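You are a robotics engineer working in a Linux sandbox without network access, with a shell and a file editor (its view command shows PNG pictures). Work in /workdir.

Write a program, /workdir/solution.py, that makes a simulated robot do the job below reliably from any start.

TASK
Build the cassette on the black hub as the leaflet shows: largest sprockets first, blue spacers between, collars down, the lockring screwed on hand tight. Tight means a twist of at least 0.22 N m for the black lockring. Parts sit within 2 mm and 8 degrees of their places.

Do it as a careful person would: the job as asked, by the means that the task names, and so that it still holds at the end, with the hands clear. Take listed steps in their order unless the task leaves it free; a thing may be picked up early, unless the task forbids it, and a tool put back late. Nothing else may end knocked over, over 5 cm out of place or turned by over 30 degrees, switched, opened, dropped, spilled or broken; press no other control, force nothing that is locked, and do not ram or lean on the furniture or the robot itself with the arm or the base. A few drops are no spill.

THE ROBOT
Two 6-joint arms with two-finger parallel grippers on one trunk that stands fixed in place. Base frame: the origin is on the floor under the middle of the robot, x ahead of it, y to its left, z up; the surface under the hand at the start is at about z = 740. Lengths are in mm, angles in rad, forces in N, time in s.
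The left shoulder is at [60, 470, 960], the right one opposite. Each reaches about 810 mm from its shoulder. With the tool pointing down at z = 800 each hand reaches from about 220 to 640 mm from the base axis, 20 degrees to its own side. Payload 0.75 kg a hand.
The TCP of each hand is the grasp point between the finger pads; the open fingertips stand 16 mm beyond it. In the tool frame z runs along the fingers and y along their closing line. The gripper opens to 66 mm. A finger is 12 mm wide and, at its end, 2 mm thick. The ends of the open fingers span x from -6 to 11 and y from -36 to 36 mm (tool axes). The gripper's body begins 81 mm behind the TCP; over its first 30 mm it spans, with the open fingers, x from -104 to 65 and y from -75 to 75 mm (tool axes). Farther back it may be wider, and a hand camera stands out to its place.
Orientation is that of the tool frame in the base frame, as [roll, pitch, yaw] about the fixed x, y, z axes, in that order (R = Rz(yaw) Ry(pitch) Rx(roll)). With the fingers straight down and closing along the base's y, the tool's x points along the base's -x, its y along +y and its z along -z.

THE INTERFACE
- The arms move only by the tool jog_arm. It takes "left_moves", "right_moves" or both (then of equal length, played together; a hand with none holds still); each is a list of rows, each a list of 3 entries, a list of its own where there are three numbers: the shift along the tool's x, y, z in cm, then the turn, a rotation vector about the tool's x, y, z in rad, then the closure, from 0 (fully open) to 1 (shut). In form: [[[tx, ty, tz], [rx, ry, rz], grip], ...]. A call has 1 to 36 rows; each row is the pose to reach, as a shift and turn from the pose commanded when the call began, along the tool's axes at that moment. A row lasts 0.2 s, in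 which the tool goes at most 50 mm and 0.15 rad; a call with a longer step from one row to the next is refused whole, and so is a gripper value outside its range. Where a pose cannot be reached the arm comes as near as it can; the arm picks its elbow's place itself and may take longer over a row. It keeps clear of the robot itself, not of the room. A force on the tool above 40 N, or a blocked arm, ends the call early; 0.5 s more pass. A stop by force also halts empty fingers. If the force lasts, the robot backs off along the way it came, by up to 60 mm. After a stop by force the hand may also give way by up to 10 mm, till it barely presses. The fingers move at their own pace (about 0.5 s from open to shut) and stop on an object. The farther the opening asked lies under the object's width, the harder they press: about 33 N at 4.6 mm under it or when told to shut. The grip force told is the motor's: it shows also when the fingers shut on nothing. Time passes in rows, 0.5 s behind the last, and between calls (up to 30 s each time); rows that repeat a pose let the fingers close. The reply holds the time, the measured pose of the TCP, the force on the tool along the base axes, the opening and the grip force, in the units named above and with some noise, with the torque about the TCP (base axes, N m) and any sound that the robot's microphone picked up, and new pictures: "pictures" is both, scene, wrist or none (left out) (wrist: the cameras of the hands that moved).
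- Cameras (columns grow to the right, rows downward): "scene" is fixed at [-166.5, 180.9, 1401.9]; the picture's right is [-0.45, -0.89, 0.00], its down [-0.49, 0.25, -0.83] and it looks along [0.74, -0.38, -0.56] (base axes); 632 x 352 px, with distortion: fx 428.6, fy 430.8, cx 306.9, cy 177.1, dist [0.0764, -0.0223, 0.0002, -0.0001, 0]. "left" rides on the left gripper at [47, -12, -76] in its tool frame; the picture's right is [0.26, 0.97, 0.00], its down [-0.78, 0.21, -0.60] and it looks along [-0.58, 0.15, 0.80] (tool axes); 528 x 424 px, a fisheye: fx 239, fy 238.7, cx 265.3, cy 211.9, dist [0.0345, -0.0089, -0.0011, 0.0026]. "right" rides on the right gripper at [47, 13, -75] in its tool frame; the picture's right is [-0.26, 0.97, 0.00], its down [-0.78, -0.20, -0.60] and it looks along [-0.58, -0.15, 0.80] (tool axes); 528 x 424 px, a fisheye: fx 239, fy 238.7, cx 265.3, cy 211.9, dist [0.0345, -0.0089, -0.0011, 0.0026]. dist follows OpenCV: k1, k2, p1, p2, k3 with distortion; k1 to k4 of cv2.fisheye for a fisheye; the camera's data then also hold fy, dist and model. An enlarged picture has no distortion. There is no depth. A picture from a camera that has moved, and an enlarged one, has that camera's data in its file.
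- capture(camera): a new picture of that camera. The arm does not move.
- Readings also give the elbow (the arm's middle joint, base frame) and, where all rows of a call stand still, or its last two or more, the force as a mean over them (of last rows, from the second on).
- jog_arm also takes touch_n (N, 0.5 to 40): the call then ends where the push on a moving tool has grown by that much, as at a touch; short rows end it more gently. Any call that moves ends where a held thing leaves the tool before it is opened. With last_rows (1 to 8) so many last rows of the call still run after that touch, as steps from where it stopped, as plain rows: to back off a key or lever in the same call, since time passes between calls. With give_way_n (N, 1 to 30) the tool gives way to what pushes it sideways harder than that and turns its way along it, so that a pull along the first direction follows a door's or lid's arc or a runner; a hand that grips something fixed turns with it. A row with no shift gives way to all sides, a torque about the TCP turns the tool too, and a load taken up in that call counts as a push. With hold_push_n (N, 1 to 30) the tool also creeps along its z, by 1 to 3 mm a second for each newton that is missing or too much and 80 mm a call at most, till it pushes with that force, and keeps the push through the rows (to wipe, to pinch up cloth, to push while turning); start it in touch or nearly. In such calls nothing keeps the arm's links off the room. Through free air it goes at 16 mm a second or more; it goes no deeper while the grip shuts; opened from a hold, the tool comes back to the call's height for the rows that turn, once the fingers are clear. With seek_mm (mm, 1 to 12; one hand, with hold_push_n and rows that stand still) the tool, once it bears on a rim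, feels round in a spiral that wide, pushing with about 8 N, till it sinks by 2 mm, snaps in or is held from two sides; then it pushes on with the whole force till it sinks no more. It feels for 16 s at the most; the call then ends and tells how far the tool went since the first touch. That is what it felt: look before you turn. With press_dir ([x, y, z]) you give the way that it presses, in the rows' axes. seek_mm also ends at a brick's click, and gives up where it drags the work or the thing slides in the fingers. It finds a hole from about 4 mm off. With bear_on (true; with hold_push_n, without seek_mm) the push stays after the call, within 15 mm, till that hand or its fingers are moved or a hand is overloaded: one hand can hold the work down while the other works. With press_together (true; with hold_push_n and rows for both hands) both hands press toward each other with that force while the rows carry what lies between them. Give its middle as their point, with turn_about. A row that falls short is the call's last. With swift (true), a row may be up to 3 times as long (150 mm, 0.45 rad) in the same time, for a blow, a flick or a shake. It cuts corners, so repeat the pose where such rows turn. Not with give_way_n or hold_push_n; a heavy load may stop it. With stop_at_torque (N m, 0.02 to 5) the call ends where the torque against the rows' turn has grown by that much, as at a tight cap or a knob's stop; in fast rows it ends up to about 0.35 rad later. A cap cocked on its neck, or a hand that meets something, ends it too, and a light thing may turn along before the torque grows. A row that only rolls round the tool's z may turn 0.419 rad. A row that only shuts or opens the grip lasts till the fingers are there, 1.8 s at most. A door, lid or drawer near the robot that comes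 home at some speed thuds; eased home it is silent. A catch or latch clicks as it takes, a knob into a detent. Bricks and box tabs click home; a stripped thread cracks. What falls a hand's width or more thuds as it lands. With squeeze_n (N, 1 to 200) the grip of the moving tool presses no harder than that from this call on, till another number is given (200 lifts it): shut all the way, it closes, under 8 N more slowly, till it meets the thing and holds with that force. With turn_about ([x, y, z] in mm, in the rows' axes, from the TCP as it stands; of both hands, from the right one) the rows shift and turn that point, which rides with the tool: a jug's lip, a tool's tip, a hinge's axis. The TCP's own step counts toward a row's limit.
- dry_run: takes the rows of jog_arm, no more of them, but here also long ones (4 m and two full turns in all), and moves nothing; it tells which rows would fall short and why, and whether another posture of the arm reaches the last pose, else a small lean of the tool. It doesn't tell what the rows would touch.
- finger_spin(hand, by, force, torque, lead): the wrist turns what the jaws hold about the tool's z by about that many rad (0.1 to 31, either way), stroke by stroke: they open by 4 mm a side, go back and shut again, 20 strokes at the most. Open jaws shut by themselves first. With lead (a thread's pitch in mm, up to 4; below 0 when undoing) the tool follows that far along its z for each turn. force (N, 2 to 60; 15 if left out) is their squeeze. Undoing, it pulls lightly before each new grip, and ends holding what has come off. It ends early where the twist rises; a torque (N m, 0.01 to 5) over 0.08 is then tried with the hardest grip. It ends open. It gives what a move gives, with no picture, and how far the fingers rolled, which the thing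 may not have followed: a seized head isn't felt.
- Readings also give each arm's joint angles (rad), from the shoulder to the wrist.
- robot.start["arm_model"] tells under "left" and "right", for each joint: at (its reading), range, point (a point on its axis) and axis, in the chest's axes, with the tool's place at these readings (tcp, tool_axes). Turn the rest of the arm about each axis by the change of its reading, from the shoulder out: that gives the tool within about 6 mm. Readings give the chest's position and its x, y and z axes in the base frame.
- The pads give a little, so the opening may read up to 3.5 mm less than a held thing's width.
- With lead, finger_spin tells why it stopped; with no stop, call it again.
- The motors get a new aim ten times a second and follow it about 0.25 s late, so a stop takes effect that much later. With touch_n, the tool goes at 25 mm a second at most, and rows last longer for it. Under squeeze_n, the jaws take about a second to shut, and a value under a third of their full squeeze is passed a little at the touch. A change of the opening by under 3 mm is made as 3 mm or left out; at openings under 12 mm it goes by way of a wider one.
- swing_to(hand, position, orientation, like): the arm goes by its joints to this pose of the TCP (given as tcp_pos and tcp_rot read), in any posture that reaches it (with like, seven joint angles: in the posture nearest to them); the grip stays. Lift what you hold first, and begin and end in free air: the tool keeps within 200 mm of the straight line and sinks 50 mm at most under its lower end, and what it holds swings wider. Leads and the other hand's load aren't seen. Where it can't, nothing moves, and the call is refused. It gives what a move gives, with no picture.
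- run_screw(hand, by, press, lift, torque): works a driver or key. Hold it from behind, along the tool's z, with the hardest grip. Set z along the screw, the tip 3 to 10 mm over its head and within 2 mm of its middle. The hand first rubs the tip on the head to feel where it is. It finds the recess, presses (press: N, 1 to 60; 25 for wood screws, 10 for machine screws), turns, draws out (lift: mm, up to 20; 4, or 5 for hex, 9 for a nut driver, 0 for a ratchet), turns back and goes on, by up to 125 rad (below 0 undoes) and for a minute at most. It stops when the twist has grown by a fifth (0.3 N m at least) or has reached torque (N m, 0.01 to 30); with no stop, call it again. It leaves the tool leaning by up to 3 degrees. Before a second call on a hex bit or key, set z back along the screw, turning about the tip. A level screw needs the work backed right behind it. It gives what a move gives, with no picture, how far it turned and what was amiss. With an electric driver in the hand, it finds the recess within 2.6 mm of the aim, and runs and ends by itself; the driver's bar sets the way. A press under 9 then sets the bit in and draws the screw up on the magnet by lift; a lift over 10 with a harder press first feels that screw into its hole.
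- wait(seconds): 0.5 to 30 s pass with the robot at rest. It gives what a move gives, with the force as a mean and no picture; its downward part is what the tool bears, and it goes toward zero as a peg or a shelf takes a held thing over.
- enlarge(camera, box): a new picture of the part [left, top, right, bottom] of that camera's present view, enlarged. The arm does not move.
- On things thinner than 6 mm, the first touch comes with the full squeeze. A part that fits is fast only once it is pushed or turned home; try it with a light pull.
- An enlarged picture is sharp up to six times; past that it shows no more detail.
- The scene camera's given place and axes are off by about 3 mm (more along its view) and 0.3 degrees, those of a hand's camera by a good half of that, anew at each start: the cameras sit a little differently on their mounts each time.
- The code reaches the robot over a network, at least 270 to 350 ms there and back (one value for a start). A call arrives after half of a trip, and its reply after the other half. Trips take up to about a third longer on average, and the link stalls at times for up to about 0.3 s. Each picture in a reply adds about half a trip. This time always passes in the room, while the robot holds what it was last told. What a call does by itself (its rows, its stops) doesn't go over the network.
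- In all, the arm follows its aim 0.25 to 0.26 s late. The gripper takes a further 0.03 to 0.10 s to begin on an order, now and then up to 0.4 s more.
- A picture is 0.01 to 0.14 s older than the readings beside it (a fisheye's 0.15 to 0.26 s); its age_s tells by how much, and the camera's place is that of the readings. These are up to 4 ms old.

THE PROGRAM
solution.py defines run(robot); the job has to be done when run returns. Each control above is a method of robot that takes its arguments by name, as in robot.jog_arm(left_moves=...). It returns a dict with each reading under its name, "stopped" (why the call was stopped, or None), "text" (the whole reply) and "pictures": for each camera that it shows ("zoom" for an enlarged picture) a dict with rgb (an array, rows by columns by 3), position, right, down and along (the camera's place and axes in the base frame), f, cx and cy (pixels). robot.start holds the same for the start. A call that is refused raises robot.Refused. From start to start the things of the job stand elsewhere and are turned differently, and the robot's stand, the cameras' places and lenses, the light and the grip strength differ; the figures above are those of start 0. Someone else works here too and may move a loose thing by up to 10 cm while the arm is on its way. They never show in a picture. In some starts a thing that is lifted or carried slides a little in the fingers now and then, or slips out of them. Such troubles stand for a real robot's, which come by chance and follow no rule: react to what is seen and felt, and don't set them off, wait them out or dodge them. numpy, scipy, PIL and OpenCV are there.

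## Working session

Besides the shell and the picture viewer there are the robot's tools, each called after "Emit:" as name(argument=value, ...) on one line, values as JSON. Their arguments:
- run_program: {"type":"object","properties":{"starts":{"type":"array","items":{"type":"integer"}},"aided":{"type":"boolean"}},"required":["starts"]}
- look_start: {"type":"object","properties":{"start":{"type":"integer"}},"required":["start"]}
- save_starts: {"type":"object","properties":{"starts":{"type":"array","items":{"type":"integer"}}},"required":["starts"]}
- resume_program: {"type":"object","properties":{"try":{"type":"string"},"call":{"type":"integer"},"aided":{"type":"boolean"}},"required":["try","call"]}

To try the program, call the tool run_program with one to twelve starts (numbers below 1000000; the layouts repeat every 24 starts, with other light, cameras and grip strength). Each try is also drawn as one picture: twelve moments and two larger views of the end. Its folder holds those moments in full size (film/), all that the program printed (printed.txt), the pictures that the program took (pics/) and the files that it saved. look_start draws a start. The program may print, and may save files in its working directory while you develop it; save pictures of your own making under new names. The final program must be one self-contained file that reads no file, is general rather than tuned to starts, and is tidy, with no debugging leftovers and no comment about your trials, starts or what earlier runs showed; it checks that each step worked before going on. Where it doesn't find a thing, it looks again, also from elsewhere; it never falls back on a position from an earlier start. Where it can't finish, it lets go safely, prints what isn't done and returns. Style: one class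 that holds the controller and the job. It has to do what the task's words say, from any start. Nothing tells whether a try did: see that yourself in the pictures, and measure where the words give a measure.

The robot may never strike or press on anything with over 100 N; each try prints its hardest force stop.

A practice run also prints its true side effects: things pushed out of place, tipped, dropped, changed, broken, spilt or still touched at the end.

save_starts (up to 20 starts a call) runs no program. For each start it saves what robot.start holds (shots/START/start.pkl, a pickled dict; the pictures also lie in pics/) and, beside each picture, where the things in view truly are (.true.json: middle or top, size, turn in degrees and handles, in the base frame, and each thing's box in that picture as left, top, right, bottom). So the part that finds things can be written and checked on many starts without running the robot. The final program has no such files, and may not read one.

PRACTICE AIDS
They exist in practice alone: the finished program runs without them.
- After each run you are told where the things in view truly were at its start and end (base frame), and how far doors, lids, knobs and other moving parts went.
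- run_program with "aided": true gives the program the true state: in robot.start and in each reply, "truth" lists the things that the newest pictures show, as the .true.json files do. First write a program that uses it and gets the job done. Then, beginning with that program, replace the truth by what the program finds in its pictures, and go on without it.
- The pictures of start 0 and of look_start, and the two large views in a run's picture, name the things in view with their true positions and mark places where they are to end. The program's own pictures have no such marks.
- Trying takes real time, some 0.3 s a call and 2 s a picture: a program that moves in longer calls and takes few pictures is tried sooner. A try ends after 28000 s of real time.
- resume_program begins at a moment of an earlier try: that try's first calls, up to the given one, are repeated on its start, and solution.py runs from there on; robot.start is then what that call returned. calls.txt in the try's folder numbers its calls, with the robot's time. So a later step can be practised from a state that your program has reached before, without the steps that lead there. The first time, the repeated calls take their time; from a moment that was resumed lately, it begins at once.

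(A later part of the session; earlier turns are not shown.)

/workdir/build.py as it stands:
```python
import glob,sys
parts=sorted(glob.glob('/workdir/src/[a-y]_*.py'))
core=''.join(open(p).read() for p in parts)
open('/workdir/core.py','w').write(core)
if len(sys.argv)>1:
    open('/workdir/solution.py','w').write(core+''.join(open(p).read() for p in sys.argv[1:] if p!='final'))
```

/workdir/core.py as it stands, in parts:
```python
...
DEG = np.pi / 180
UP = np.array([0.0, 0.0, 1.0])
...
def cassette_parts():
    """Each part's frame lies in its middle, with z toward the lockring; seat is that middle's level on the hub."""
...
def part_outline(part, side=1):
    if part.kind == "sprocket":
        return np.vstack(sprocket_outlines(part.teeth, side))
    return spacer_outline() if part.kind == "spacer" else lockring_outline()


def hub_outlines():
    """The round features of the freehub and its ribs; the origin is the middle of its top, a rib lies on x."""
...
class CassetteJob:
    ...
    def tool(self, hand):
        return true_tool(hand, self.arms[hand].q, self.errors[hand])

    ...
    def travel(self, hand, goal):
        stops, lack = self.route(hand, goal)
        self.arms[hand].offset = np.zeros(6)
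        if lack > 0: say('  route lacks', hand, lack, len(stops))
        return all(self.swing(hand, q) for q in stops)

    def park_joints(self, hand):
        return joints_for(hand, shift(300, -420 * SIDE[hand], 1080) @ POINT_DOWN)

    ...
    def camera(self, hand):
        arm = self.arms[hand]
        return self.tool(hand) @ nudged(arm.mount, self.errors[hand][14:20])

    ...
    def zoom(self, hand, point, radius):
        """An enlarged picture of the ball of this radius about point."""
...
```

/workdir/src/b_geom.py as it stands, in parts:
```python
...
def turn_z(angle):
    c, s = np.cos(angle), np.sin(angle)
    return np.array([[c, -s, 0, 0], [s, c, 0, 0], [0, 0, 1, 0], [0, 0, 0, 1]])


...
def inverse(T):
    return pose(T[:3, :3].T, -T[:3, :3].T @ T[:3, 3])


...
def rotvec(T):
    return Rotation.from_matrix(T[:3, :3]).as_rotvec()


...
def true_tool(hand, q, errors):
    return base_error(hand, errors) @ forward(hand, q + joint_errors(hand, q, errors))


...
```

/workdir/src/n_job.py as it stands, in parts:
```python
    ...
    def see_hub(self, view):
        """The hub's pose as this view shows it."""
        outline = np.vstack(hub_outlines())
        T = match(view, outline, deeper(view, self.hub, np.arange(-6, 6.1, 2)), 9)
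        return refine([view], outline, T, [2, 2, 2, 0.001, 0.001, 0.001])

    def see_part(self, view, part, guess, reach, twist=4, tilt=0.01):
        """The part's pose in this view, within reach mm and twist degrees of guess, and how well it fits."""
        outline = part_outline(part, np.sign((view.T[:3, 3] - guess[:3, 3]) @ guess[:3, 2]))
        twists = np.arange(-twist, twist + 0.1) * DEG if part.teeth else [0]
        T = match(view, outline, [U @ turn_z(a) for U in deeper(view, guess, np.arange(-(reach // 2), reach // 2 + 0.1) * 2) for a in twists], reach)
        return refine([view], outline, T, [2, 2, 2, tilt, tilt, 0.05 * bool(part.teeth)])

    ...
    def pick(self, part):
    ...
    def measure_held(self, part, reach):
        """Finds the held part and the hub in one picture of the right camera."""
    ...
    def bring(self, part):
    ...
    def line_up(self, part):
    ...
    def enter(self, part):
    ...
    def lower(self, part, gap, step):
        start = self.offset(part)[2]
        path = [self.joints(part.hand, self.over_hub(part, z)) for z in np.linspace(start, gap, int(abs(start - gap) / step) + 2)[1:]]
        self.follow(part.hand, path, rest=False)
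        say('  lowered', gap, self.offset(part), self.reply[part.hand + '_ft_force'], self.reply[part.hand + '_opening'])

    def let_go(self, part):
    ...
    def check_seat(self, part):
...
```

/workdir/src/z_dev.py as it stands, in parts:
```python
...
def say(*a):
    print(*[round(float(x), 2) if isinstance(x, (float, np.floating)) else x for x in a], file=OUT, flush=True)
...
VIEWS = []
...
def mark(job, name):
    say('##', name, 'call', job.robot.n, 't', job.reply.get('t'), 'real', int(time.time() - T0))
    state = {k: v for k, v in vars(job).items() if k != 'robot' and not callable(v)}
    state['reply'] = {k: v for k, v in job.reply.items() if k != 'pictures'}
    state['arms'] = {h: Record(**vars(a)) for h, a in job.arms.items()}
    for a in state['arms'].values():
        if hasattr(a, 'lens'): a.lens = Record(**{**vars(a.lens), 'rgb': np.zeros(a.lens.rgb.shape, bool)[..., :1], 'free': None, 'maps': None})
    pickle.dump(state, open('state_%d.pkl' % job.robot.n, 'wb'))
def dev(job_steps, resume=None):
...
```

```bash
cd /workdir && cat src/m_job.py
```

```text
# ---------------------------------------------------------------- the robot and the job

POINT_DOWN = turn_y(np.pi)
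OPEN_WIDTH = 66.0
# How far each joint hangs from its aim at rest, and how far it trails while it moves.
SAG = np.array([0.0, 0.175, 0.11, 0.0, 0.0, 0.0]) * DEG
FRICTION = np.array([0.13, 0.145, 0.09, 0.2, 0.25, 0.2]) * DEG
# Within its friction a joint creeps toward its aim, with these time constants (s).
SHOULDER = np.array([0, 0.1, 0, 0, 0, 0]) * DEG
CREEP = np.array([4.0, 35.0, 6.0, 4.0, 4.0, 4.0])


class CassetteJob:
    """Holds the robot, what is known about the bench and the arms, and the steps of the job."""

    def __init__(self, robot):
        self.robot = robot
        self.reply = robot.start
        self.errors = {hand: ERROR_MEAN.copy() for hand in SIDE}
        self.places = {}
        self.parts = cassette_parts()
        self.hub = None
        self.random = np.random.default_rng(0)
        self.arms = {}
        for hand in SIDE:
            q = read_joints(hand, robot.start)
            self.arms[hand] = Record(q=q, aim=q.copy(), closure=0.0, in_step=False,
                                     offset=np.zeros(6), load=None,
                                     mount=inverse(forward(hand, q)) @ picture_pose(robot.start["pictures"][hand]))

    # ------------------------------------------------------------ moving

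    def note(self, reply):
        self.reply = reply
        for hand, arm in self.arms.items():
            arm.q = read_joints(hand, reply)
        return reply

    def tool(self, hand):
        return true_tool(hand, self.arms[hand].q, self.errors[hand])

    def joints(self, hand, T):
        return true_joints(hand, T, self.errors[hand])

    def lag_scale(self, hand, q, extra=1.0):
        """Friction and sag at the shoulder and the elbow grow with the weight that they bear."""
        load = self.arms[hand].load
        return np.r_[1.0, np.maximum(weight_torques(hand, q, extra * load.mass if load else 0.0), 1.0), 1.0, 1.0, 1.0]

    def play(self, hand, aims, **options):
        """Sends the arm through these joint aims, one a row.  False if a call ended early."""
        arm = self.arms[hand]
        for k in range(0, len(aims), 18):
            part, origin = aims[k:k + 18], inverse(forward(hand, arm.aim))
            steps = [origin @ forward(hand, aim) for aim in part]
            rows = [[(step[:3, 3] / 10).tolist(), rotvec(step).tolist(), arm.closure] for step in steps]
            reply = self.note(self.robot.jog_arm(**{hand + "_moves": rows}, **options))
            arm.aim = part[-1]
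            if reply["stopped"] or any("out of reach" in key for key in reply):
                arm.aim = self.resting_aim(hand, arm.q)
                arm.in_step = False
                return False
        return True

    def take_step(self, hand):
        """Gives the arm an absolute aim, so that later relative rows start from a known one."""
        arm = self.arms[hand]
        T = forward(hand, arm.aim)
        self.note(self.robot.swing_to(hand=hand, position=T[:3, 3].tolist(), like=np.insert(arm.aim, 2, 0).tolist(),
                                      orientation=Rotation.from_matrix(T[:3, :3]).as_euler("xyz").tolist()))
        arm.in_step = True

    def leading_aim(self, hand, q, speed):
        """The aim at which the joints pass q at this speed."""
        band = FRICTION * self.lag_scale(hand, q)
        return self.resting_aim(hand, q) + np.clip(CREEP * speed, -band, band)

    def follow(self, hand, path, rest=True):
        """Makes the joints themselves run through path, a pose a row."""
        arm = self.arms[hand]
        speeds = np.diff([arm.q] + path, axis=0) / 0.2
        aims = [self.leading_aim(hand, q, speed) for q, speed in zip([arm.q] + path, [speeds[0], *speeds])]
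        if rest:
            aims += [aims[-1], self.resting_aim(hand, path[-1])]
        return self.play(hand, self.spaced(hand, [arm.aim] + aims))

    def creep(self, hand, goal):
        """One step of feedback on the joint readings toward the joints goal; it learns where the joints hang."""
        arm = self.arms[hand]
        before, band = arm.q, FRICTION * self.lag_scale(hand, goal)
        miss = goal - before
        limit = band * np.where(np.abs(miss) > 0.2 * DEG, 0.95, 0.7)
        lead = np.clip(miss * (CREEP - 1) / 3, -limit, limit)
        self.play(hand, self.spaced(hand, [arm.aim, self.resting_aim(hand, goal) + lead]))
        arm.offset += np.r_[1, 0, 1, 1, 1, 1] * 0.15 * np.clip((arm.q - before) * CREEP - miss - lead, -band, band)

    def settle(self, hand, goal, point, sideways, heights, lift=0.0, tries=12):
        """Creeps till this point of the tool is within sideways mm of where the pose goal puts it, and within
        heights above that.  With lift, the shoulder alone keeps the tool so many mm higher."""
        q, aim = self.joints(hand, goal), carry(goal, point)
        rise = carry(true_tool(hand, q - SHOULDER, self.errors[hand]), point) - aim
        for _ in range(tries):
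            miss = carry(self.tool(hand), point) - aim
            if np.linalg.norm(miss - rise * miss[2] / rise[2]) < sideways and heights[0] < miss[2] < heights[1]:
                return True
            self.creep(hand, q - SHOULDER * lift / rise[2])
        return False

    def rest(self, hand):
        self.play(hand, [self.resting_aim(hand, self.arms[hand].q)] * 2)

    def resting_aim(self, hand, q):
        return q - SAG * self.lag_scale(hand, q, 1.6) - self.arms[hand].offset

    def pause(self, seconds):
        return self.note(self.robot.wait(seconds=seconds))

    @staticmethod
    def spaced(hand, aims):
        """The aims after the first, with more put between those that are too far apart for one row."""
        out = []
        for a, b in zip(aims, aims[1:]):
            step = inverse(forward(hand, a)) @ forward(hand, b)
            count = int(max(np.linalg.norm(step[:3, 3]) / 42, np.linalg.norm(rotvec(step)) / 0.135)) + 1
            out += [a + (b - a) * (k + 1) / count for k in range(count)]
        return out

    def swing(self, hand, q, pace=1.0):
        """Goes to q along a straight line of the joints, starting and ending gently."""
        start = self.arms[hand].q
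        poses = [forward(hand, start + (q - start) * share) for share in np.linspace(0, 1, 9)]
        steps = [inverse(a) @ b for a, b in zip(poses, poses[1:])]
        longest = max(max(np.linalg.norm(s[:3, 3]) / 36, np.linalg.norm(rotvec(s)) / 0.125) for s in steps)
        count = int(max(8 * longest, np.abs(q - start).max() / 0.14) / pace) + 1
        shares = np.cumsum(np.r_[0.3, 0.7, np.ones(count - 1), 0.6, 0.25, 0.08])
        return self.follow(hand, [start + (q - start) * share / shares[-1] for share in shares])

    def glide(self, hand, goal, step=5.0, **options):
        """Takes the tool straight to goal, by so many mm a row."""
        start = self.tool(hand)
        off = inverse(start) @ goal
        count = int(max(np.linalg.norm(off[:3, 3]), 200 * np.linalg.norm(rotvec(off))) / step) + 1
        path = [self.joints(hand, blend(start, goal, (k + 1) / count)) for k in range(count)]
        return self.follow(hand, path, **options)

    def grip(self, hand, width, **options):
        arm = self.arms[hand]
        arm.closure = float(np.clip(1 - width / OPEN_WIDTH, 0, 1))
        self.play(hand, [arm.aim] * 3, **options)
        return self.reply[hand + "_opening"]

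    def obstacles(self, hand, but=None):
        """Balls that cover the hub, the parts and the other arm."""
        other = "left" if hand == "right" else "right"
        balls = [self.body(other, self.arms[other].q)]
        if self.hub is not None:
            balls.append([[*carry(self.hub, (0, 0, -z)), r] for z, r in ((10, 20), (40, 30), (75, 30), (115, 45))])
        for part in self.parts:
            if part.state != "held" and part.pose is not None and part is not but:
                balls.append(part_balls(part, part.pose))
        return np.vstack(balls)

    def body(self, hand, q):
        arm = self.arms[hand]
        balls = arm_balls(hand, q, self.errors[hand], self.reply[hand + "_opening"])
        if arm.load is None:
            return balls
        return np.vstack([balls, part_balls(arm.load, true_tool(hand, q, self.errors[hand]) @ arm.load.held)])

    def route(self, hand, goal):
        """The shortest way to the joints goal that keeps clear of things: its stops, and the room it lacks."""
        others, start = self.obstacles(hand), self.arms[hand].q
        ends = [clearance(self.body(hand, q), others) - 3 for q in (start, goal)]

        def shortfall(stops, limit):
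            path = [a + (b - a) * share for a, b in zip(stops, stops[1:])
                    for share in np.linspace(0, 1, 4 + int(np.abs(b - a).max() / 0.07))]
            lack = 0.0
            for q in self.random.permutation(path):
                wanted = min(22, ends[0] + 50 * np.abs(q - start).max(), ends[1] + 50 * np.abs(q - goal).max())
                lack = max(lack, wanted - clearance(self.body(hand, q), others))
                if lack > limit:
                    break
            return lack

        def clear_of(q, up, back):
            return np.clip(q + np.r_[0, -(up + back) / 550, back / 350, 0, 0, 0], *(JOINT_RANGE + (0.1, -0.1)).T)

        moves = [(up, back) for up in (40, 90, 150, 230) for back in (0, 80, 180)]
        middle, park = (start + goal) / 2, self.park_joints(hand)
        vias = [[clear_of(q, *move) for q in via] for move in moves
                for via in ([goal], [start], [middle], [start, goal], [start, middle, goal])]
        vias += [[], [park], [clear_of(start, 80, 0), park, clear_of(goal, 80, 0)]]
        ways = sorted(([start] + via + [goal] for via in vias),
                      key=lambda stops: (0.3 + np.abs(np.diff(stops, axis=0) * (3, 3, 2, 1, 1, 1)).max(1)).sum())
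        best = (ways[0], np.inf)
        for stops in ways:
            lack = shortfall(stops, best[1])
            if lack < best[1]:
                best = (stops, lack)
            if lack <= 0:
                break
        return best[0][1:], best[1]

    def travel(self, hand, goal):
        stops, lack = self.route(hand, goal)
        self.arms[hand].offset = np.zeros(6)
        if lack > 0: say('  route lacks', hand, lack, len(stops))
        return all(self.swing(hand, q) for q in stops)

    def park_joints(self, hand):
        return joints_for(hand, shift(300, -420 * SIDE[hand], 1080) @ POINT_DOWN)

    # ------------------------------------------------------------ looking

    def camera(self, hand):
        arm = self.arms[hand]
        return self.tool(hand) @ nudged(arm.mount, self.errors[hand][14:20])

    def look(self, hand):
        arm = self.arms[hand]
        view = make_view(self.robot.capture(camera=hand)["pictures"][hand], hand, arm.q)
        arm.balance, arm.lens = view.balance, view
        return self.placed(view)

    def placed(self, view):
        view.T = true_camera(view, self.errors[view.hand])
        mask_fingers(view, [corners for hand in SIDE
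                            for corners in finger_corners(self.tool(hand), self.reply[hand + "_opening"])])
        return view

    def zoom(self, hand, point, radius):
        """An enlarged picture of the ball of this radius about point."""
        arm = self.arms[hand]
        T = self.camera(hand)
        sight = unit(point - T[:3, 3])
        across = unit(np.cross(sight, T[:3, 1]))
        angles = np.arange(8)[:, None] * np.pi / 4
        pixels = project(arm.lens, point + radius * (np.cos(angles) * across + np.sin(angles) * np.cross(sight, across)), T)
        size = np.array(arm.lens.rgb.shape[1::-1])
        box = np.r_[np.clip(pixels.min(0), 0, size - 40), np.clip(pixels.max(0), 40, size)]
        picture = self.robot.enlarge(camera=hand, box=[int(round(v)) for v in box])["pictures"]["zoom"]
        return self.placed(make_view(picture, hand, arm.q, arm.balance))

    def camera_joints(self, hand, point, sight, distance, above, step):
        """All joints that put the camera so far from point, looking along sight with point above the picture's middle."""
        sight = unit(sight)
        across = unit(np.cross(sight, (0.3, 0.2, 0.1)))
        eye = pose(np.c_[across, np.cross(sight, across), sight], point - distance * sight)
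        to_tool = turn((-above, 0, 0)) @ inverse(self.arms[hand].mount)
        options = [self.joints(hand, eye @ turn_z(angle) @ to_tool) for angle in np.arange(0, 360, step) * DEG]
        return [q for q in options if joint_margin(q) > 0.12 and abs(q[3]) < 2]

    def survey(self):
        """Finds the board, the holder and the hub's foot, and calibrates each arm on them."""
        views = []
        for hand in ("left", "right"):
            self.take_step(hand)
        self.swing("left", self.park_joints("left"))
        self.swing("right", self.joints("right", shift(350, -140, 1080) @ POINT_DOWN))
        views.append(self.look("right"))
        self.places = find_slabs(views)
        adjust_bench(views, self.places, self.errors, (12, 8, 5, 3))
        foot = slab_pose(self.places["foot"])[:3, 3]
        for hand, name in (("right", "board"), ("left", "holder")):
            point = (foot + slab_pose(self.places[name])[:3, 3]) / 2
            out = unit((point - shoulder(hand)) * (1, 1, 0))
            side = np.cross(UP, out) * SIDE[hand]
            for lean, sideways, distance, roll in ((0.3, 0, 340, 0), (0.5, 0.5, 340, 1.3), (1.1, 0, 340, 0.2),
                                                   (0.5, -0.5, 340, -1.3), (0.15, 0, 300, -2.2)):
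                options = self.camera_joints(hand, point, lean * out + sideways * side - UP, distance, 18 * DEG, 6)
                if not options:
                    continue
                self.swing(hand, min(options, key=lambda q: abs(q[5] - roll) + 0.4 * abs(q[3])))
                views.append(self.look(hand))
                align_view(views[-1], self.places)
                self.seen = adjust_bench(views, self.places, self.errors, (8, 4, 2.5))
            self.swing(hand, self.park_joints(hand))
```

```bash
cd /workdir && cat src/n_job.py
```

```text
    def aim_camera(self, hand, point, sights, distance):
        """Brings the camera to look at point along one of these sights, the earlier ones preferred."""
        others, now, options = self.obstacles(hand), self.arms[hand].q, []
        for k, sight in enumerate(sights):
            for q in self.camera_joints(hand, point, sight, distance, 22 * DEG, 15):
                room = clearance(self.body(hand, q), others)
                if joint_margin(q) > 0.2 and room > 15:
                    options.append((min(joint_margin(q), 0.55) + min(room, 35) / 100 - 0.3 * k / len(sights)
                                    - 0.06 * np.abs(q - now).max(), q))
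        if options:
            self.travel(hand, max(options, key=lambda option: option[0])[1])
        return bool(options)

    def slant_sights(self, hand, point, lean):
        out = np.arctan2(*(point - shoulder(hand))[1::-1])
        return [lean * level(out + a * DEG) - UP for a in (0, 30, -30, 60, -60, 100, -100)]

    def find_hub(self):
        """Measures the top of the freehub and the direction of its ribs."""
        self.hub = slab_pose(self.places["foot"]) @ shift(0, 0, 153)
        top = self.hub[:3, 3]
        self.aim_camera("right", top, self.slant_sights("right", top, 0.75), 150)
        view = self.zoom("right", top - 10 * UP, 36)
        rounds, ribs = hub_outlines()
        T = match(view, rounds, deeper(view, self.hub, np.arange(-9, 9.1, 1.5)), 10)
        T = match(view, ribs, [T @ turn_z(k * DEG) for k in range(-20, 20, 2)], 0.4)
        self.hub, share = refine([view], np.vstack([rounds, ribs]), T, [2, 2, 2, 0, 0, 0.05])
        say('hub', self.hub[:3, 3], rotvec(self.hub) / DEG, share)

    def see_hub(self, view):
        """The hub's pose as this view shows it."""
        outline = np.vstack(hub_outlines())
        T = match(view, outline, deeper(view, self.hub, np.arange(-6, 6.1, 2)), 9)
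        return refine([view], outline, T, [2, 2, 2, 0.001, 0.001, 0.001])

    def see_part(self, view, part, guess, reach, twist=4, tilt=0.01):
        """The part's pose in this view, within reach mm and twist degrees of guess, and how well it fits."""
        outline = part_outline(part, np.sign((view.T[:3, 3] - guess[:3, 3]) @ guess[:3, 2]))
        twists = np.arange(-twist, twist + 0.1) * DEG if part.teeth else [0]
        T = match(view, outline, [U @ turn_z(a) for U in deeper(view, guess, np.arange(-(reach // 2), reach // 2 + 0.1) * 2) for a in twists], reach)
        return refine([view], outline, T, [2, 2, 2, tilt, tilt, 0.05 * bool(part.teeth)])

    # ------------------------------------------------------------ picking up

    def grasps(self, part):
        """Poses of the tool in the part's frame that hold it with its bore free."""
        if part.hand == "left":
            return [turn_z(a * DEG) @ shift(-part.grip - 16, 0, part.height / 2 - 0.9 if part.teeth == 15 else 0)
                    @ turn_y(np.pi / 2) @ turn_z(side * np.pi / 2) for a in range(-55, 56, 5) for side in (-1, 1)]
        above = {"spacer": 12.5, "sprocket": 13.5, "lockring": 15.5}[part.kind]
        headings = [a + b for a in (0, 180) for b in range(-40, 41, 20)] if part.kind == "spacer" else range(0, 360, 20)
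        return [turn_z(a * DEG) @ POINT_DOWN @ turn_y(-14 * DEG) @ shift(-2, 0, -above) for a in headings]

    def ease(self, hand, T, others, opening):
        """From 0 to 1, how comfortably the arm holds the tool at T; below 0 if it cannot."""
        q = self.joints(hand, T)
        if joint_margin(q) < 0.15:
            return -1.0
        balls = arm_balls(hand, q, self.errors[hand], opening)
        room = clearance(np.delete(balls, FINGER_TIPS, 0), others)
        return min(joint_margin(q) / 0.8, room / 15, 1.0) - 0.04 * (abs(q[3]) + abs(q[5]))

    def best_heading(self, part, grasp, others):
        """The turn about the hub, in steps of one spline, that suits the arm best, with its ease."""
        opening = 10 if part.hand == "left" else 2 * part.radius
        options = [(self.ease(part.hand, self.hub @ shift(0, 0, -5) @ turn_z(a) @ grasp, others, opening), a)
                   for a in np.arange(0, 360, 40 if part.teeth else 10) * DEG]
        return max(options)

    def best_grasp(self, part):
        hand = part.hand
        others = self.obstacles(hand, but=part)
        at_hub = others[np.linalg.norm(others[:, :2] - self.hub[:2, 3], axis=1) > 65]
        opening = self.open_width(part)
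        scores = [(min(self.ease(hand, part.pose @ grasp, others, opening), self.best_heading(part, grasp, at_hub)[0]), k)
                  for k, grasp in enumerate(self.grasps(part))]
        say('grasp', max(scores))
        return self.grasps(part)[max(scores)[1]]

    @staticmethod
    def open_width(part):
        return part.height + 18 if part.hand == "left" else min(2 * part.radius + 16, OPEN_WIDTH)

    def pick(self, part):
        hand, arm = part.hand, self.arms[part.hand]
        self.grip(hand, self.open_width(part))
        if hand == "left":
            axis, centre = part.pose[:3, 2], part.pose[:3, 3]
            along = np.cross(axis, UP)
            self.aim_camera(hand, centre, [s * axis + k * along - 0.9 * UP for k in (0, 0.5, -0.5) for s in (1, -1)], 190)
            T, share = self.see_part(self.zoom(hand, centre, part.radius + 8), part, part.pose, 7)
            say('side', (inverse(part.pose) @ T)[:3, 3], rotvec(inverse(part.pose) @ T) / DEG, share)
            part.pose = T
        grasp = self.best_grasp(part)
        back = shift(0, 0, -(part.radius - part.grip + 15 if hand == "left" else 30))
        self.travel(hand, self.joints(hand, part.pose @ grasp @ back))
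        if hand == "right":
            T, share = self.see_part(self.zoom(hand, part.pose[:3, 3], part.radius + 10), part, part.pose, 7, tilt=0.002)
            say('above', (inverse(part.pose) @ T)[:3, 3], rotvec(inverse(part.pose) @ T) / DEG, share)
            part.pose = T
        goal = part.pose @ grasp
        self.glide(hand, goal @ shift(0, 0, -3), 4)
        self.settle(hand, goal, (0, 0, 16), 0.7, (-1.5, 1.5) if hand == 'left' else (-0.6, 0.6))
        self.rest(hand)
        self.grip(hand, 0)
        part.held, part.state, arm.load = inverse(self.tool(hand)) @ part.pose, "held", part
        say('gripped', self.reply[hand + '_opening'], self.reply[hand + '_gripper_force'], (inverse(goal) @ self.tool(hand))[:3, 3])
        self.glide(hand, shift(0, 0, 55 if hand == "left" else 30) @ self.tool(hand), 6)

    # ------------------------------------------------------------ sliding a part on

    def over_hub(self, part, gap):
        """The tool's pose that holds the part in line with the splines, its underside gap mm over the hub's top."""
        return part.target @ shift(0, 0, gap + part.height / 2) @ inverse(part.held)

    def measure_held(self, part, reach):
        """Finds the held part and the hub in one picture of the right camera."""
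        guess = self.tool(part.hand) @ part.held
        view = self.zoom("right", guess[:3, 3] - 4 * UP, max(part.radius + 5 + reach / 2, 32))
        T, share = self.see_part(view, part, guess, reach)
        view.covers = [Record(T=T, height=part.height, inner={"spacer": 17.5, "sprocket": 15.7, "lockring": 10.5}[part.kind], outer=part.radius)]
        hub, hub_share = self.see_hub(view)
        part.held, part.target = inverse(self.tool(part.hand)) @ T, hub @ turn_z(part.heading)
        off = inverse(part.target) @ T
        say('  held', (inverse(guess) @ T)[:3, 3], rotvec(inverse(guess) @ T) / DEG, round(share, 2), 'hub', hub[:3, 3] - self.hub[:3, 3], round(hub_share, 2),
            'off', off[:3, 3] - part.height / 2 * UP, rotvec(off) / DEG)

    def offset(self, part):
        off = inverse(part.target) @ self.tool(part.hand) @ part.held
        return np.r_[off[:3, 3] - part.height / 2 * UP, rotvec(off) / DEG]

    def bring(self, part):
        hand = part.hand
        others = self.obstacles(hand)
        part.heading = self.best_heading(part, inverse(part.held), others[np.linalg.norm(others[:, :2] - self.hub[:2, 3], axis=1) > 65])[1]
        part.target = self.hub @ turn_z(part.heading)
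        self.travel(hand, self.joints(hand, self.over_hub(part, 25)))
        self.glide(hand, self.over_hub(part, 13), 3)
        if hand == "left":
            self.aim_camera("right", self.hub[:3, 3] + 5 * UP, [-UP] + self.slant_sights("right", self.hub[:3, 3], 0.15), 150)
        self.measure_held(part, 15)

    def line_up(self, part):
        hand = part.hand
        self.glide(hand, self.over_hub(part, 7), 2)
        self.settle(hand, self.over_hub(part, 0), part.held[:3, 3], 0.8, (1, 9), 4, 6)
        self.rest(hand)
        self.measure_held(part, 2)
        ok = self.settle(hand, self.over_hub(part, -0.5), part.held[:3, 3], 0.3, (0.5, 6), 3, 20)
        say('  lined', ok, self.offset(part))

    def press(self, part, depth, shifts):
        """Lowers the part by the shoulder alone till it would be depth mm deep, through these (x, y, twist) shifts."""
        hand, arm = part.hand, self.arms[part.hand]
        q = self.joints(hand, self.over_hub(part, -0.5))
        sink = SHOULDER / (self.over_hub(part, -0.5) @ part.held - true_tool(hand, q - SHOULDER, self.errors[hand]) @ part.held)[2, 3]
        start, aims = -self.offset(part)[2], []
        for k, (x, y, twist) in enumerate(shifts):
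            T = part.target @ shift(x, y, part.height / 2 - 0.5) @ turn_z(twist) @ inverse(part.held)
            q = self.joints(hand, T) + sink * (min(start + k + 1, depth) - 0.5)
            aims.append(self.leading_aim(hand, q, SHOULDER * 10))
        self.play(hand, self.spaced(hand, [arm.aim] + aims))
        say('  pressed', depth, self.offset(part), self.reply[hand + '_ft_force'], self.reply[hand + '_opening'])

    def enter(self, part):
        self.press(part, 6, [(0, 0, 0)] * 10)
        centre = np.zeros(2)
        for radius in (1.0, 1.5, 2.0, 2.5, 3.0, 3.5):
            if self.offset(part)[2] < -3:
                return True
            centre = 0.7 * centre - 2 * self.offset(part)[:2]
            angles = np.arange(1, 13) * np.pi / 5
            fade = np.minimum(1, np.arange(11, -1, -1) / 2)
            self.press(part, 6, np.c_[centre + radius * fade[:, None] * level(angles)[:, :2], fade * radius * DEG * np.sin(2 * angles)])
        return self.offset(part)[2] < -3

    def lower(self, part, gap, step):
        start = self.offset(part)[2]
        path = [self.joints(part.hand, self.over_hub(part, z)) for z in np.linspace(start, gap, int(abs(start - gap) / step) + 2)[1:]]
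        self.follow(part.hand, path, rest=False)
        say('  lowered', gap, self.offset(part), self.reply[part.hand + '_ft_force'], self.reply[part.hand + '_opening'])

    def let_go(self, part):
        hand, arm = part.hand, self.arms[part.hand]
        self.rest(hand)
        self.grip(hand, part.height + 9 if hand == "left" else 2 * part.radius + 10)
        arm.load, part.state, part.pose = None, "fitted", self.hub @ turn_z(part.heading) @ shift(0, 0, part.seat)
        T = self.tool(hand)
        if hand == "left":
            self.glide(hand, T @ shift(0, 0, -(70 - part.grip)), 3)
        else:
            self.glide(hand, shift(0, 0, 25 - self.offset(part)[2]) @ T, 4)

    def check_seat(self, part):
        top = self.hub[:3, 3]
        self.aim_camera("right", top - 10 * UP, self.slant_sights("right", top, 0.6), 150)
        view = self.zoom("right", top + part.seat * UP, max(part.radius + 8, 40))
        hub, hub_share = self.see_hub(view)
        guess = hub @ turn_z(part.heading) @ shift(0, 0, part.seat)
        T, share = self.see_part(view, part, guess, 5, tilt=0.03)
        off = inverse(guess) @ T
        say('  seat', off[:3, 3], rotvec(off) / DEG, round(share, 2), 'hub', hub[:3, 3] - self.hub[:3, 3], round(hub_share, 2))
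        VIEWS[-1].update(tag='seat ' + part.name, hub=hub, part=T)
```

```bash
cd /workdir && cat show.py lib.py geo.py m.py lay.py; ls runs; ls runs/022* ; cat runs/022*/dev.txt | head -80
```

```text
from geo import *
import sys
ims=[]
for a in sys.argv[1:]:
    r,_,sel=a.partition(':'); D=load(r)
    V=[v for v in D.views if not sel or any(int(x.split('-')[0])<=v.call<=int(x.split('-')[-1]) for x in sel.split(','))]
    for v in V:
        im=bgr(v.rgb,0.6,0.65); im=cv2.resize(im,None,fx=440/max(im.shape),fy=440/max(im.shape),interpolation=cv2.INTER_AREA); s=440/max(v.rgb.shape)
        prep(v)
        for o,T,c in getattr(v,'fits',[]): dots(im,project(v,carry(T,in_sight(v,o,T)[:,0])),c,s,0.6)
        cv2.putText(im,f'{r[:3]} {v.call} {v.hand}',(4,14),0,0.5,(0,255,255)); ims.append(im)
print(len(ims)); m.mont(ims[-16:],'v/m.png',min(4,len(ims)))
import pickle, numpy as np, cv2, m
from core import *
np.set_printoptions(linewidth=200, suppress=True, precision=2)
def load(run):
    D = pickle.load(open(f'/workdir/runs/{run}/log.pkl', 'rb'))
    for k, d in enumerate(D['views']):
        d['rgb'] = d['rgb'].astype(np.float32) / d['balance']; D['views'][k] = Record(**d)
    return Record(**D)
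def bgr(rgb, gain=0.55, gamma=0.8):
    return np.ascontiguousarray((255 * np.clip(rgb * gain, 0, 1) ** gamma).astype('u1')[..., ::-1])
def grid(im, half, step, every=10):
    for v in np.arange(-(half // every) * every, half + 1, every):
        p = int(round((v + half) / step)); c = (0, 255, 0) if v == 0 else (0, 200, 200) if v % (5 * every) == 0 else (90, 90, 0)
        o = im.copy(); cv2.line(o, (p, 0), (p, im.shape[0]), c, 1); cv2.line(o, (0, p), (im.shape[1], p), c, 1); im = cv2.addWeighted(o, 0.5, im, 0.5, 0)
    return im
def dots(im, px, c=(0, 255, 0), s=1.0, r=1):
    for p in px:
        if np.all(np.abs(p) < 5000): cv2.circle(im, tuple(int(round(v)) for v in ((p + 0.5) * s - 0.5) * 16), int(r * 16), c, -1, cv2.LINE_AA, 4)
    return im
from lib import *
import core, time
P={p.name:p for p in cassette_parts()}
def prep(v):
    mask_fingers(v,[c for h in SIDE for c in finger_corners(v.tools[h],v.open[h])]); return v
def draw(v,outline,T,s=1.0,reach=1.5):
    im=bgr(v.rgb); im=cv2.resize(im,None,fx=s,fy=s,interpolation=cv2.INTER_CUBIC)
    e=outline_edges(v,outline,T,reach); px=project(v,carry(T,e.points)); ok=e.seen&(np.abs(((px-e.pixels)*e.normals).sum(1))<0.8)
    dots(im,px[ok],(0,255,0),s,1); dots(im,px[~ok],(255,0,255),s,1); return im
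def part_outlines(part):
    if part.kind=='sprocket': return sprocket_outlines(part.teeth)
    return (spacer_outline() if part.kind=='spacer' else lockring_outline()), np.zeros((0,4,3))
def items(runs):
    out=[]
    for r in runs:
        D=load(r)
        for v in D.views:
            tag=getattr(v,'tag',''); kind,_,name=tag.partition(' ')
            if kind=='hub': out.append(Record(v=prep(v),name='hub',kind=kind,T=slab_pose(D.places['foot'])@shift(0,0,152),run=r))
            elif kind in('side','held') or kind=='above' and v.hand=='right':
                part=P[name]
                if kind=='held' and v.open[part.hand]<0.3: continue
                T=v.tools[part.hand]@v.held if kind=='held' else slab_pose(D.places[part.slab])@part.home
                out.append(Record(v=prep(v),name=name,kind=kind,T=T,run=r))
    return out
def outl(name): return hub_outlines() if name=='hub' else part_outlines(P[name])
if __name__=='__main__':
    I=items(['014_start0','015_start0','016_start4','016_start9']); ims=[]
    for it in I:
        t0=time.time(); a,b=outl(it.name); full=np.vstack([a,b]); v=it.v
        if it.name=='hub':
            T=match(v,a,deeper(v,it.T,np.arange(-9,9.1,1.5)),6); T=match(v,full,[T@turn_z(k*DEG) for k in range(-20,20,2)],0.4)
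        else:
            T=match(v,full,[U@turn_z(k*DEG) for U in deeper(v,it.T,np.arange(-6,6.1,2)) for k in np.arange(-4,4.1,1)],5)
        tilt=0.002 if it.name=='hub' else 0.01
        it.F,it.score=refine([v],full,T,[2,2,2,tilt,tilt,0.05])
        d=inverse(it.T)@it.F
        print(it.run,it.kind,it.name,d[:3,3],rotvec(d)/DEG,round(it.score,2),round(time.time()-t0,1))
    pickle.dump([(it.F,it.score) for it in I],open('v/geo0.pkl','wb'))
    m.mont([draw(it.v,np.vstack(outl(it.name)),it.F) for it in I if it.run=='016_start9' and (it.name in('hub','sprocket cluster','21-tooth sprocket','first spacer','11-tooth sprocket','lockring'))][:12],'v/m.png',4,scale=0.75)
import sys, cv2, numpy as np
def mont(fs,out,cols=2,rot=False,scale=1.0,gamma=1.0):
    ims=[cv2.imread(f) if isinstance(f,str) else f for f in fs]
    if rot: ims=[i[::-1,::-1] for i in ims]
    if scale!=1: ims=[cv2.resize(i,None,fx=scale,fy=scale,interpolation=cv2.INTER_AREA if scale<1 else cv2.INTER_CUBIC) for i in ims]
    H=max(i.shape[0] for i in ims); W=max(i.shape[1] for i in ims)
    rows=(len(ims)+cols-1)//cols
    M=np.zeros((rows*H,cols*W,3),np.uint8)
    for k,i in enumerate(ims): M[k//cols*H:k//cols*H+i.shape[0],k%cols*W:k%cols*W+i.shape[1]]=i
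    if gamma!=1: M=(255*(M/255.)**gamma).astype(np.uint8)
    cv2.imwrite(out,M)
if __name__=='__main__':
    import argparse
    a=argparse.ArgumentParser(); a.add_argument('f',nargs='+'); a.add_argument('-o',default='v/m.png'); a.add_argument('-c',type=int,default=2); a.add_argument('-r',action='store_true'); a.add_argument('-s',type=float,default=1); a.add_argument('-g',type=float,default=1)
    a=a.parse_args(); mont(a.f,a.o,a.c,a.r,a.s,a.g)
import json, glob, numpy as np
def layout(k):
    out = {}
    for f in sorted(glob.glob(f'/workdir/shots/{k}/pics/*.true.json')):
        for t in json.load(open(f))['things']: out.setdefault(t['name'], t)
    return out
002_start1
004_start0
005_start0
006_start0
007_start0
008_start0
008_start4
009_start3
010_start0
011_start0
012_start0
013_start0
014_start0
015_start0
016_start4
016_start9
017_start0
018_start0
019_start0
020_start0
021_start0
022_start0
calls.txt
dev.txt
film
film.png
log.pkl
pics
printed.txt
solution.py
     c [-0.75 -0.62 -0.5 ] [ 0.03 -0.11 -0.02 -0.59 -0.4   0.05]
     c [-0.67 -0.51 -0.55] [ 0.01 -0.08 -0.04 -0.62 -0.33  0.43]
     c [-0.61 -0.45 -0.74] [ 0.01 -0.07 -0.03 -0.6  -0.36  0.41]
     c [-0.53 -0.4  -0.74] [-0.   -0.07 -0.03 -0.6  -0.36  0.41]
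     c [-0.59 -0.4  -0.83] [-0.   -0.06 -0.04 -0.62 -0.34  0.42]
     c [-0.41 -0.57 -0.88] [-0.   -0.   -0.12 -0.6  -0.34  0.42]
  held [ 0.92  1.49 -2.97] [-0.34  0.58 -3.7 ] 0.08 hub [ 0.72 -0.62 -4.7 ] 0.29 off [1.97 1.08 4.5 ] [-0.34  0.73 -3.91]
     c [-0.31 -0.01 -0.86] [ 0.09 -0.16  0.19  0.12 -0.47  0.04]
  lined True [ 0.08 -0.03  1.27 -0.14  0.17  0.17]
  pressed 6 [ 0.23 -0.19  1.34 -0.2  -0.1  -0.02] [3.6, -5.6, 0.6] 10.2
  pressed 6 [0.12 0.81 0.71 0.08 0.07 0.07] [2.9, -3.7, 0.2] 10.2
  pressed 6 [ 0.85 -1.23  0.74  0.36 -0.08  0.15] [7.8, -11.0, 1.8] 10.3
  pressed 6 [-0.81  1.6   0.82 -0.03 -0.15  0.08] [2.0, -3.3, 2.0] 10.2
  pressed 6 [ 2.11 -1.69  0.8   0.15 -0.03  0.01] [2.8, -4.4, 0.7] 10.2
  pressed 6 [-0.49  0.06  0.71 -0.19 -0.33 -0.21] [5.4, -8.5, -0.3] 10.3
  pressed 6 [-0.45  1.23  0.71 -0.56 -0.44  0.03] [6.4, -8.6, 0.3] 10.3
  held [-0.81 -1.45  1.83] [0.22 0.58 0.04] 0.08 hub [ 0.66 -0.83 -0.34] 0.54 off [-1.48 -0.13 -1.81] [-0.34  0.14  0.06]
```

View /workdir/start0/pics/000_scene.png

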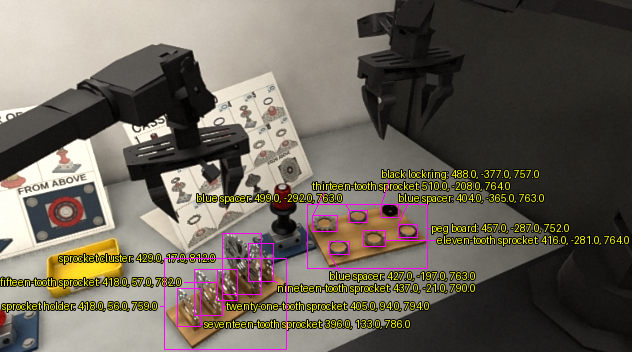

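```bash
cd /workdir && cat runs/020*/dev.txt | grep -v '^     c' ; cat runs/020*/printed.txt | tail -30; cat runs/022*/printed.txt | tail -20; python3 show.py 020_start0 022_start0
```

```text
side [0.61 1.32 0.87] [-0.37  0.45  0.78] 0.56
grasp (np.float64(0.19343668512075582), 30)
gripped 10.2 33.1 [0.94 0.32 0.71]
  held [ 6.03  0.49 -1.98] [-1.26  1.16 -1.29] 0.48 hub [ 0.7  -0.91  0.39] 0.64 off [ 4.48 -2.14  1.89] [-1.69  2.21 -1.33]
## brought sprocket cluster call 64 t 162.3 real 49
  held [ 0.17 -0.31 -0.03] [-0.15 -0.19 -0.03] 0.54 hub [ 0.47 -0.95  0.06] 0.7 off [-0.09 -2.59 -0.75] [-0.44  0.3  -0.38]
  lined True [-0.03 -0.2   0.97 -0.4  -0.05 -0.08]
  lowered -7 [ 1.3  -0.07 -0.43  0.51 -0.33 -0.21] [-8.1, 7.5, 4.8] 10.0
  held [ 0.    0.28 -0.12] [ 0.03 -0.02 -0.01] 0.54 hub [ 0.69 -1.07  0.4 ] 0.77 off [ 1.19 -0.02 -0.89] [ 0.54 -0.35 -0.22]
6
```

View /workdir/v/m.png

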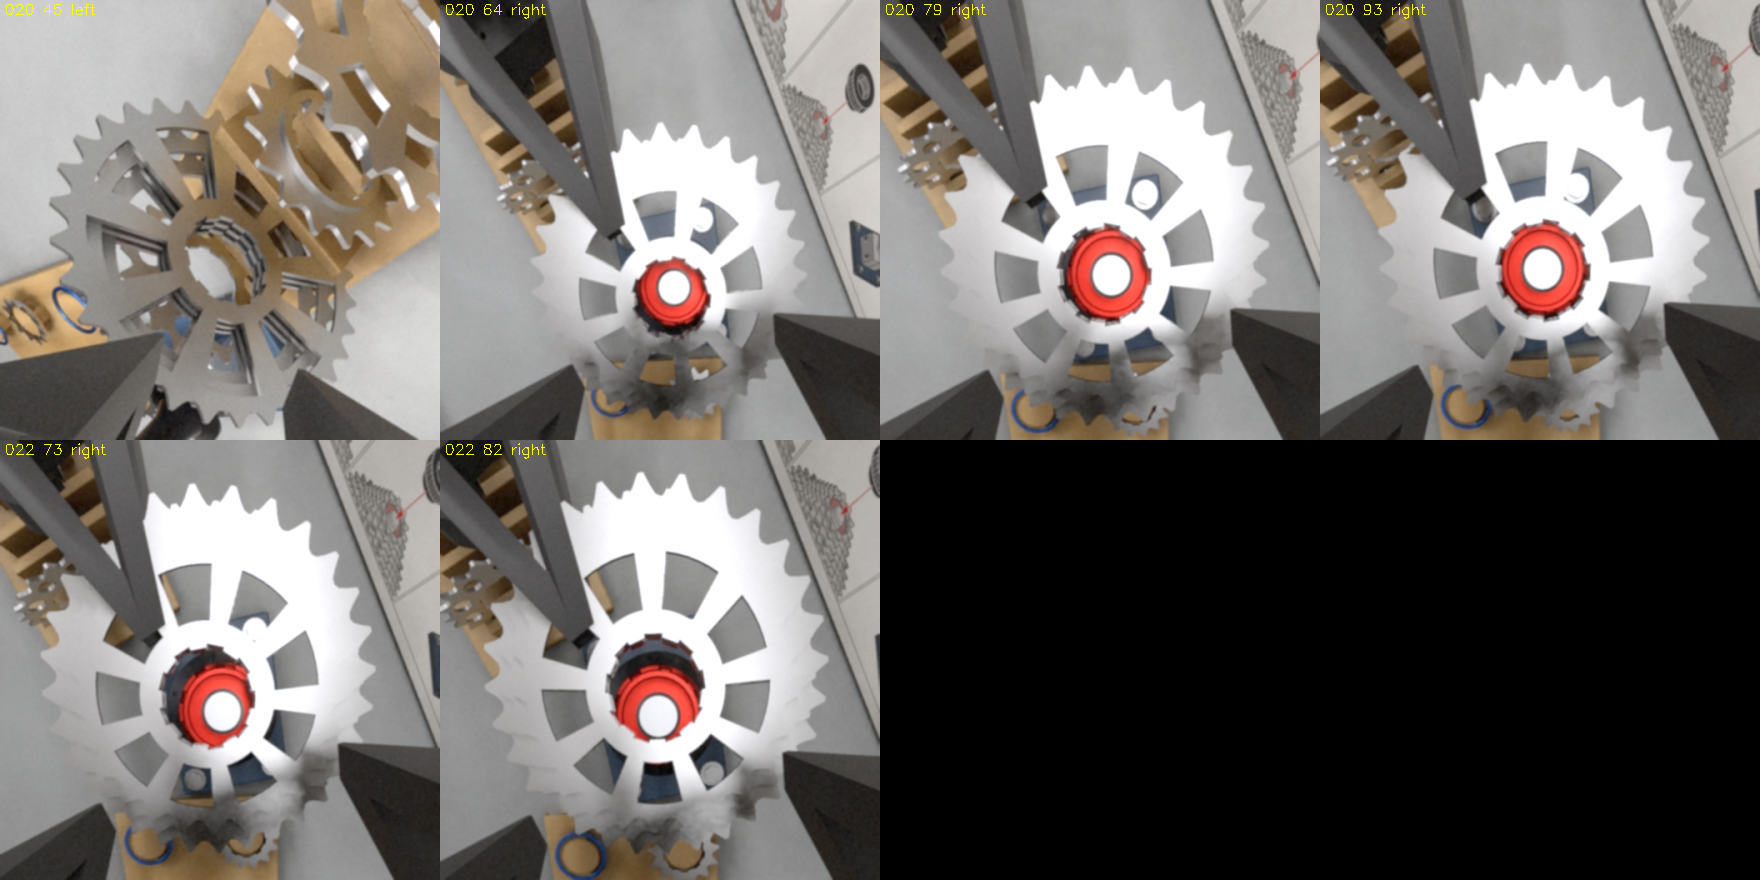

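```bash
cd /workdir && python3 - <<'E'
import re
s=open('src/n_job.py').read()
a=s.index('    def measure_held'); b=s.index('    def offset')
s=s[:a]+'''    def measure_held(self, part, reach):
        """Finds the held part and the hub in one picture of the right camera."""
        guess = self.tool(part.hand) @ part.held
        view = self.zoom("right", guess[:3, 3] - 4 * UP, max(part.radius + 5 + reach / 2, 32))
        T, share = self.see_part(view, part, guess, reach)
        if share < 0.35:
            say('  poor', share)
            T, share = max((T, share), self.see_part(view, part, guess, 15, 14), key=lambda fit: fit[1])
        view.covers = [Record(T=T, height=part.height, inner={"spacer": 17.5, "sprocket": 15.7, "lockring": 10.5}[part.kind], outer=part.radius)]
        hub, hub_share = self.see_hub(view)
        part.held, part.target = inverse(self.tool(part.hand)) @ T, hub @ turn_z(part.heading)
        off = inverse(part.target) @ T
        say('  held', (inverse(guess) @ T)[:3, 3], rotvec(inverse(guess) @ T) / DEG, round(share, 2), 'hub', hub[:3, 3] - self.hub[:3, 3], round(hub_share, 2),
            'off', off[:3, 3] - part.height / 2 * UP, rotvec(off) / DEG)
        VIEWS[-1].update(fits=[(part_outline(part), T, (0, 255, 0)), (np.vstack(hub_outlines()), hub, (255, 255, 0))], tag='held ' + part.name)
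        return share > 0.25 and hub_share > 0.3

'''+s[b:]
s=s.replace("VIEWS[-1].update(tag='seat ' + part.name, hub=hub, part=T)","VIEWS[-1].update(tag='seat ' + part.name, fits=[(part_outline(part), T, (0, 255, 0)), (np.vstack(hub_outlines()), hub, (255, 255, 0))])")
open('src/n_job.py','w').write(s)
E
cat > x4.py <<'E'
def steps(j):
    for p, d in zip(j.parts, cassette_parts()): p.mass = d.mass
    _c = j.creep
    def creep(hand, goal):
        _c(hand, goal); say('     c', j.tool(hand)[:3, 3] - true_tool(hand, goal, j.errors[hand])[:3, 3], (j.arms[hand].q - goal) / DEG)
    j.creep = creep
    for part in j.parts[:4]:
        hand = part.hand; other = 'right' if hand == 'left' else 'left'
        if part.state == 'fitted': continue
        if part.state == 'loose':
            j.travel(other, j.park_joints(other))
            j.pick(part); j.bring(part); mark(j, 'brought ' + part.name)
        else: j.measure_held(part, 15)
        j.line_up(part)
        ok = j.enter(part)
        j.measure_held(part, 2)
        if not ok: return
        j.lower(part, {30: -32, 21: -12, 0: part.seat}[part.teeth], 1.2)
        j.measure_held(part, 2)
        j.let_go(part)
        j.check_seat(part); mark(j, 'done ' + part.name)
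run = dev(steps, ('020_start0', 64))
E
python3 build.py src/z_dev.py x4.py
```

```text
(no output)
```

Emit:
resume_program(try="020_start0", call=64)

```text
start 0: the program ran to its end; ended at 446 s after 147 calls; force stops 0; side effects: none; picture: runs/023_start0/film.png
truly, at the start (base frame, mm): sprocket cluster middle [429.0, 17.0, 812.0], turned 105.0 degrees; blue spacer middle [427.0, -197.0, 763.0], turned -98.0 degrees; twenty-one-tooth sprocket middle [405.0, 94.0, 794.0], turned 15.0 degrees; blue spacer middle [404.0, -365.0, 763.0], turned -98.0 degrees; nineteen-tooth sprocket middle [437.0, -21.0, 790.0], turned 15.0 degrees; blue spacer middle [499.0, -292.0, 763.0], turned -98.0 degrees; seventeen-tooth sprocket middle [396.0, 133.0, 786.0], turned 15.0 degrees; fifteen-tooth sprocket middle [418.0, 57.0, 782.0], turned -75.0 degrees; thirteen-tooth sprocket middle [510.0, -208.0, 764.0], turned -98.0 degrees; eleven-tooth sprocket middle [416.0, -281.0, 764.0], turned -98.0 degrees; black lockring middle [488.0, -377.0, 757.0], turned -98.0 degrees; sprocket holder middle [418.0, 56.0, 759.0], turned -75.0 degrees; peg board middle [457.0, -287.0, 752.0], turned -98.0 degrees
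truly, at the end (base frame, mm): sprocket cluster middle [510.0, -106.0, 868.0], turned -90.0 degrees; blue spacer middle [510.0, -105.0, 875.0], turned -160.0 degrees; twenty-one-tooth sprocket middle [510.0, -105.0, 877.0], turned -90.0 degrees; blue spacer middle [404.0, -365.0, 763.0], turned -98.0 degrees; nineteen-tooth sprocket middle [436.0, -16.0, 790.0], turned 16.0 degrees; blue spacer middle [510.0, -105.0, 879.0], turned -140.0 degrees; seventeen-tooth sprocket middle [393.0, 137.0, 786.0], turned 15.0 degrees; fifteen-tooth sprocket middle [416.0, 62.0, 782.0], turned -90.0 degrees; thirteen-tooth sprocket middle [510.0, -208.0, 764.0], turned -98.0 degrees; eleven-tooth sprocket middle [416.0, -281.0, 764.0], turned -98.0 degrees; black lockring middle [488.0, -377.0, 757.0], turned -98.0 degrees; cassette leaflet middle [743.0, -62.0, 873.0], turned -69.0 degrees; peg board middle [457.0, -287.0, 752.0], turned -98.0 degrees; sprocket holder middle [416.0, 61.0, 759.0], turned -74.0 degrees; new ratchet ring middle [470.0, 550.0, 744.0], turned -90.0 degrees
```

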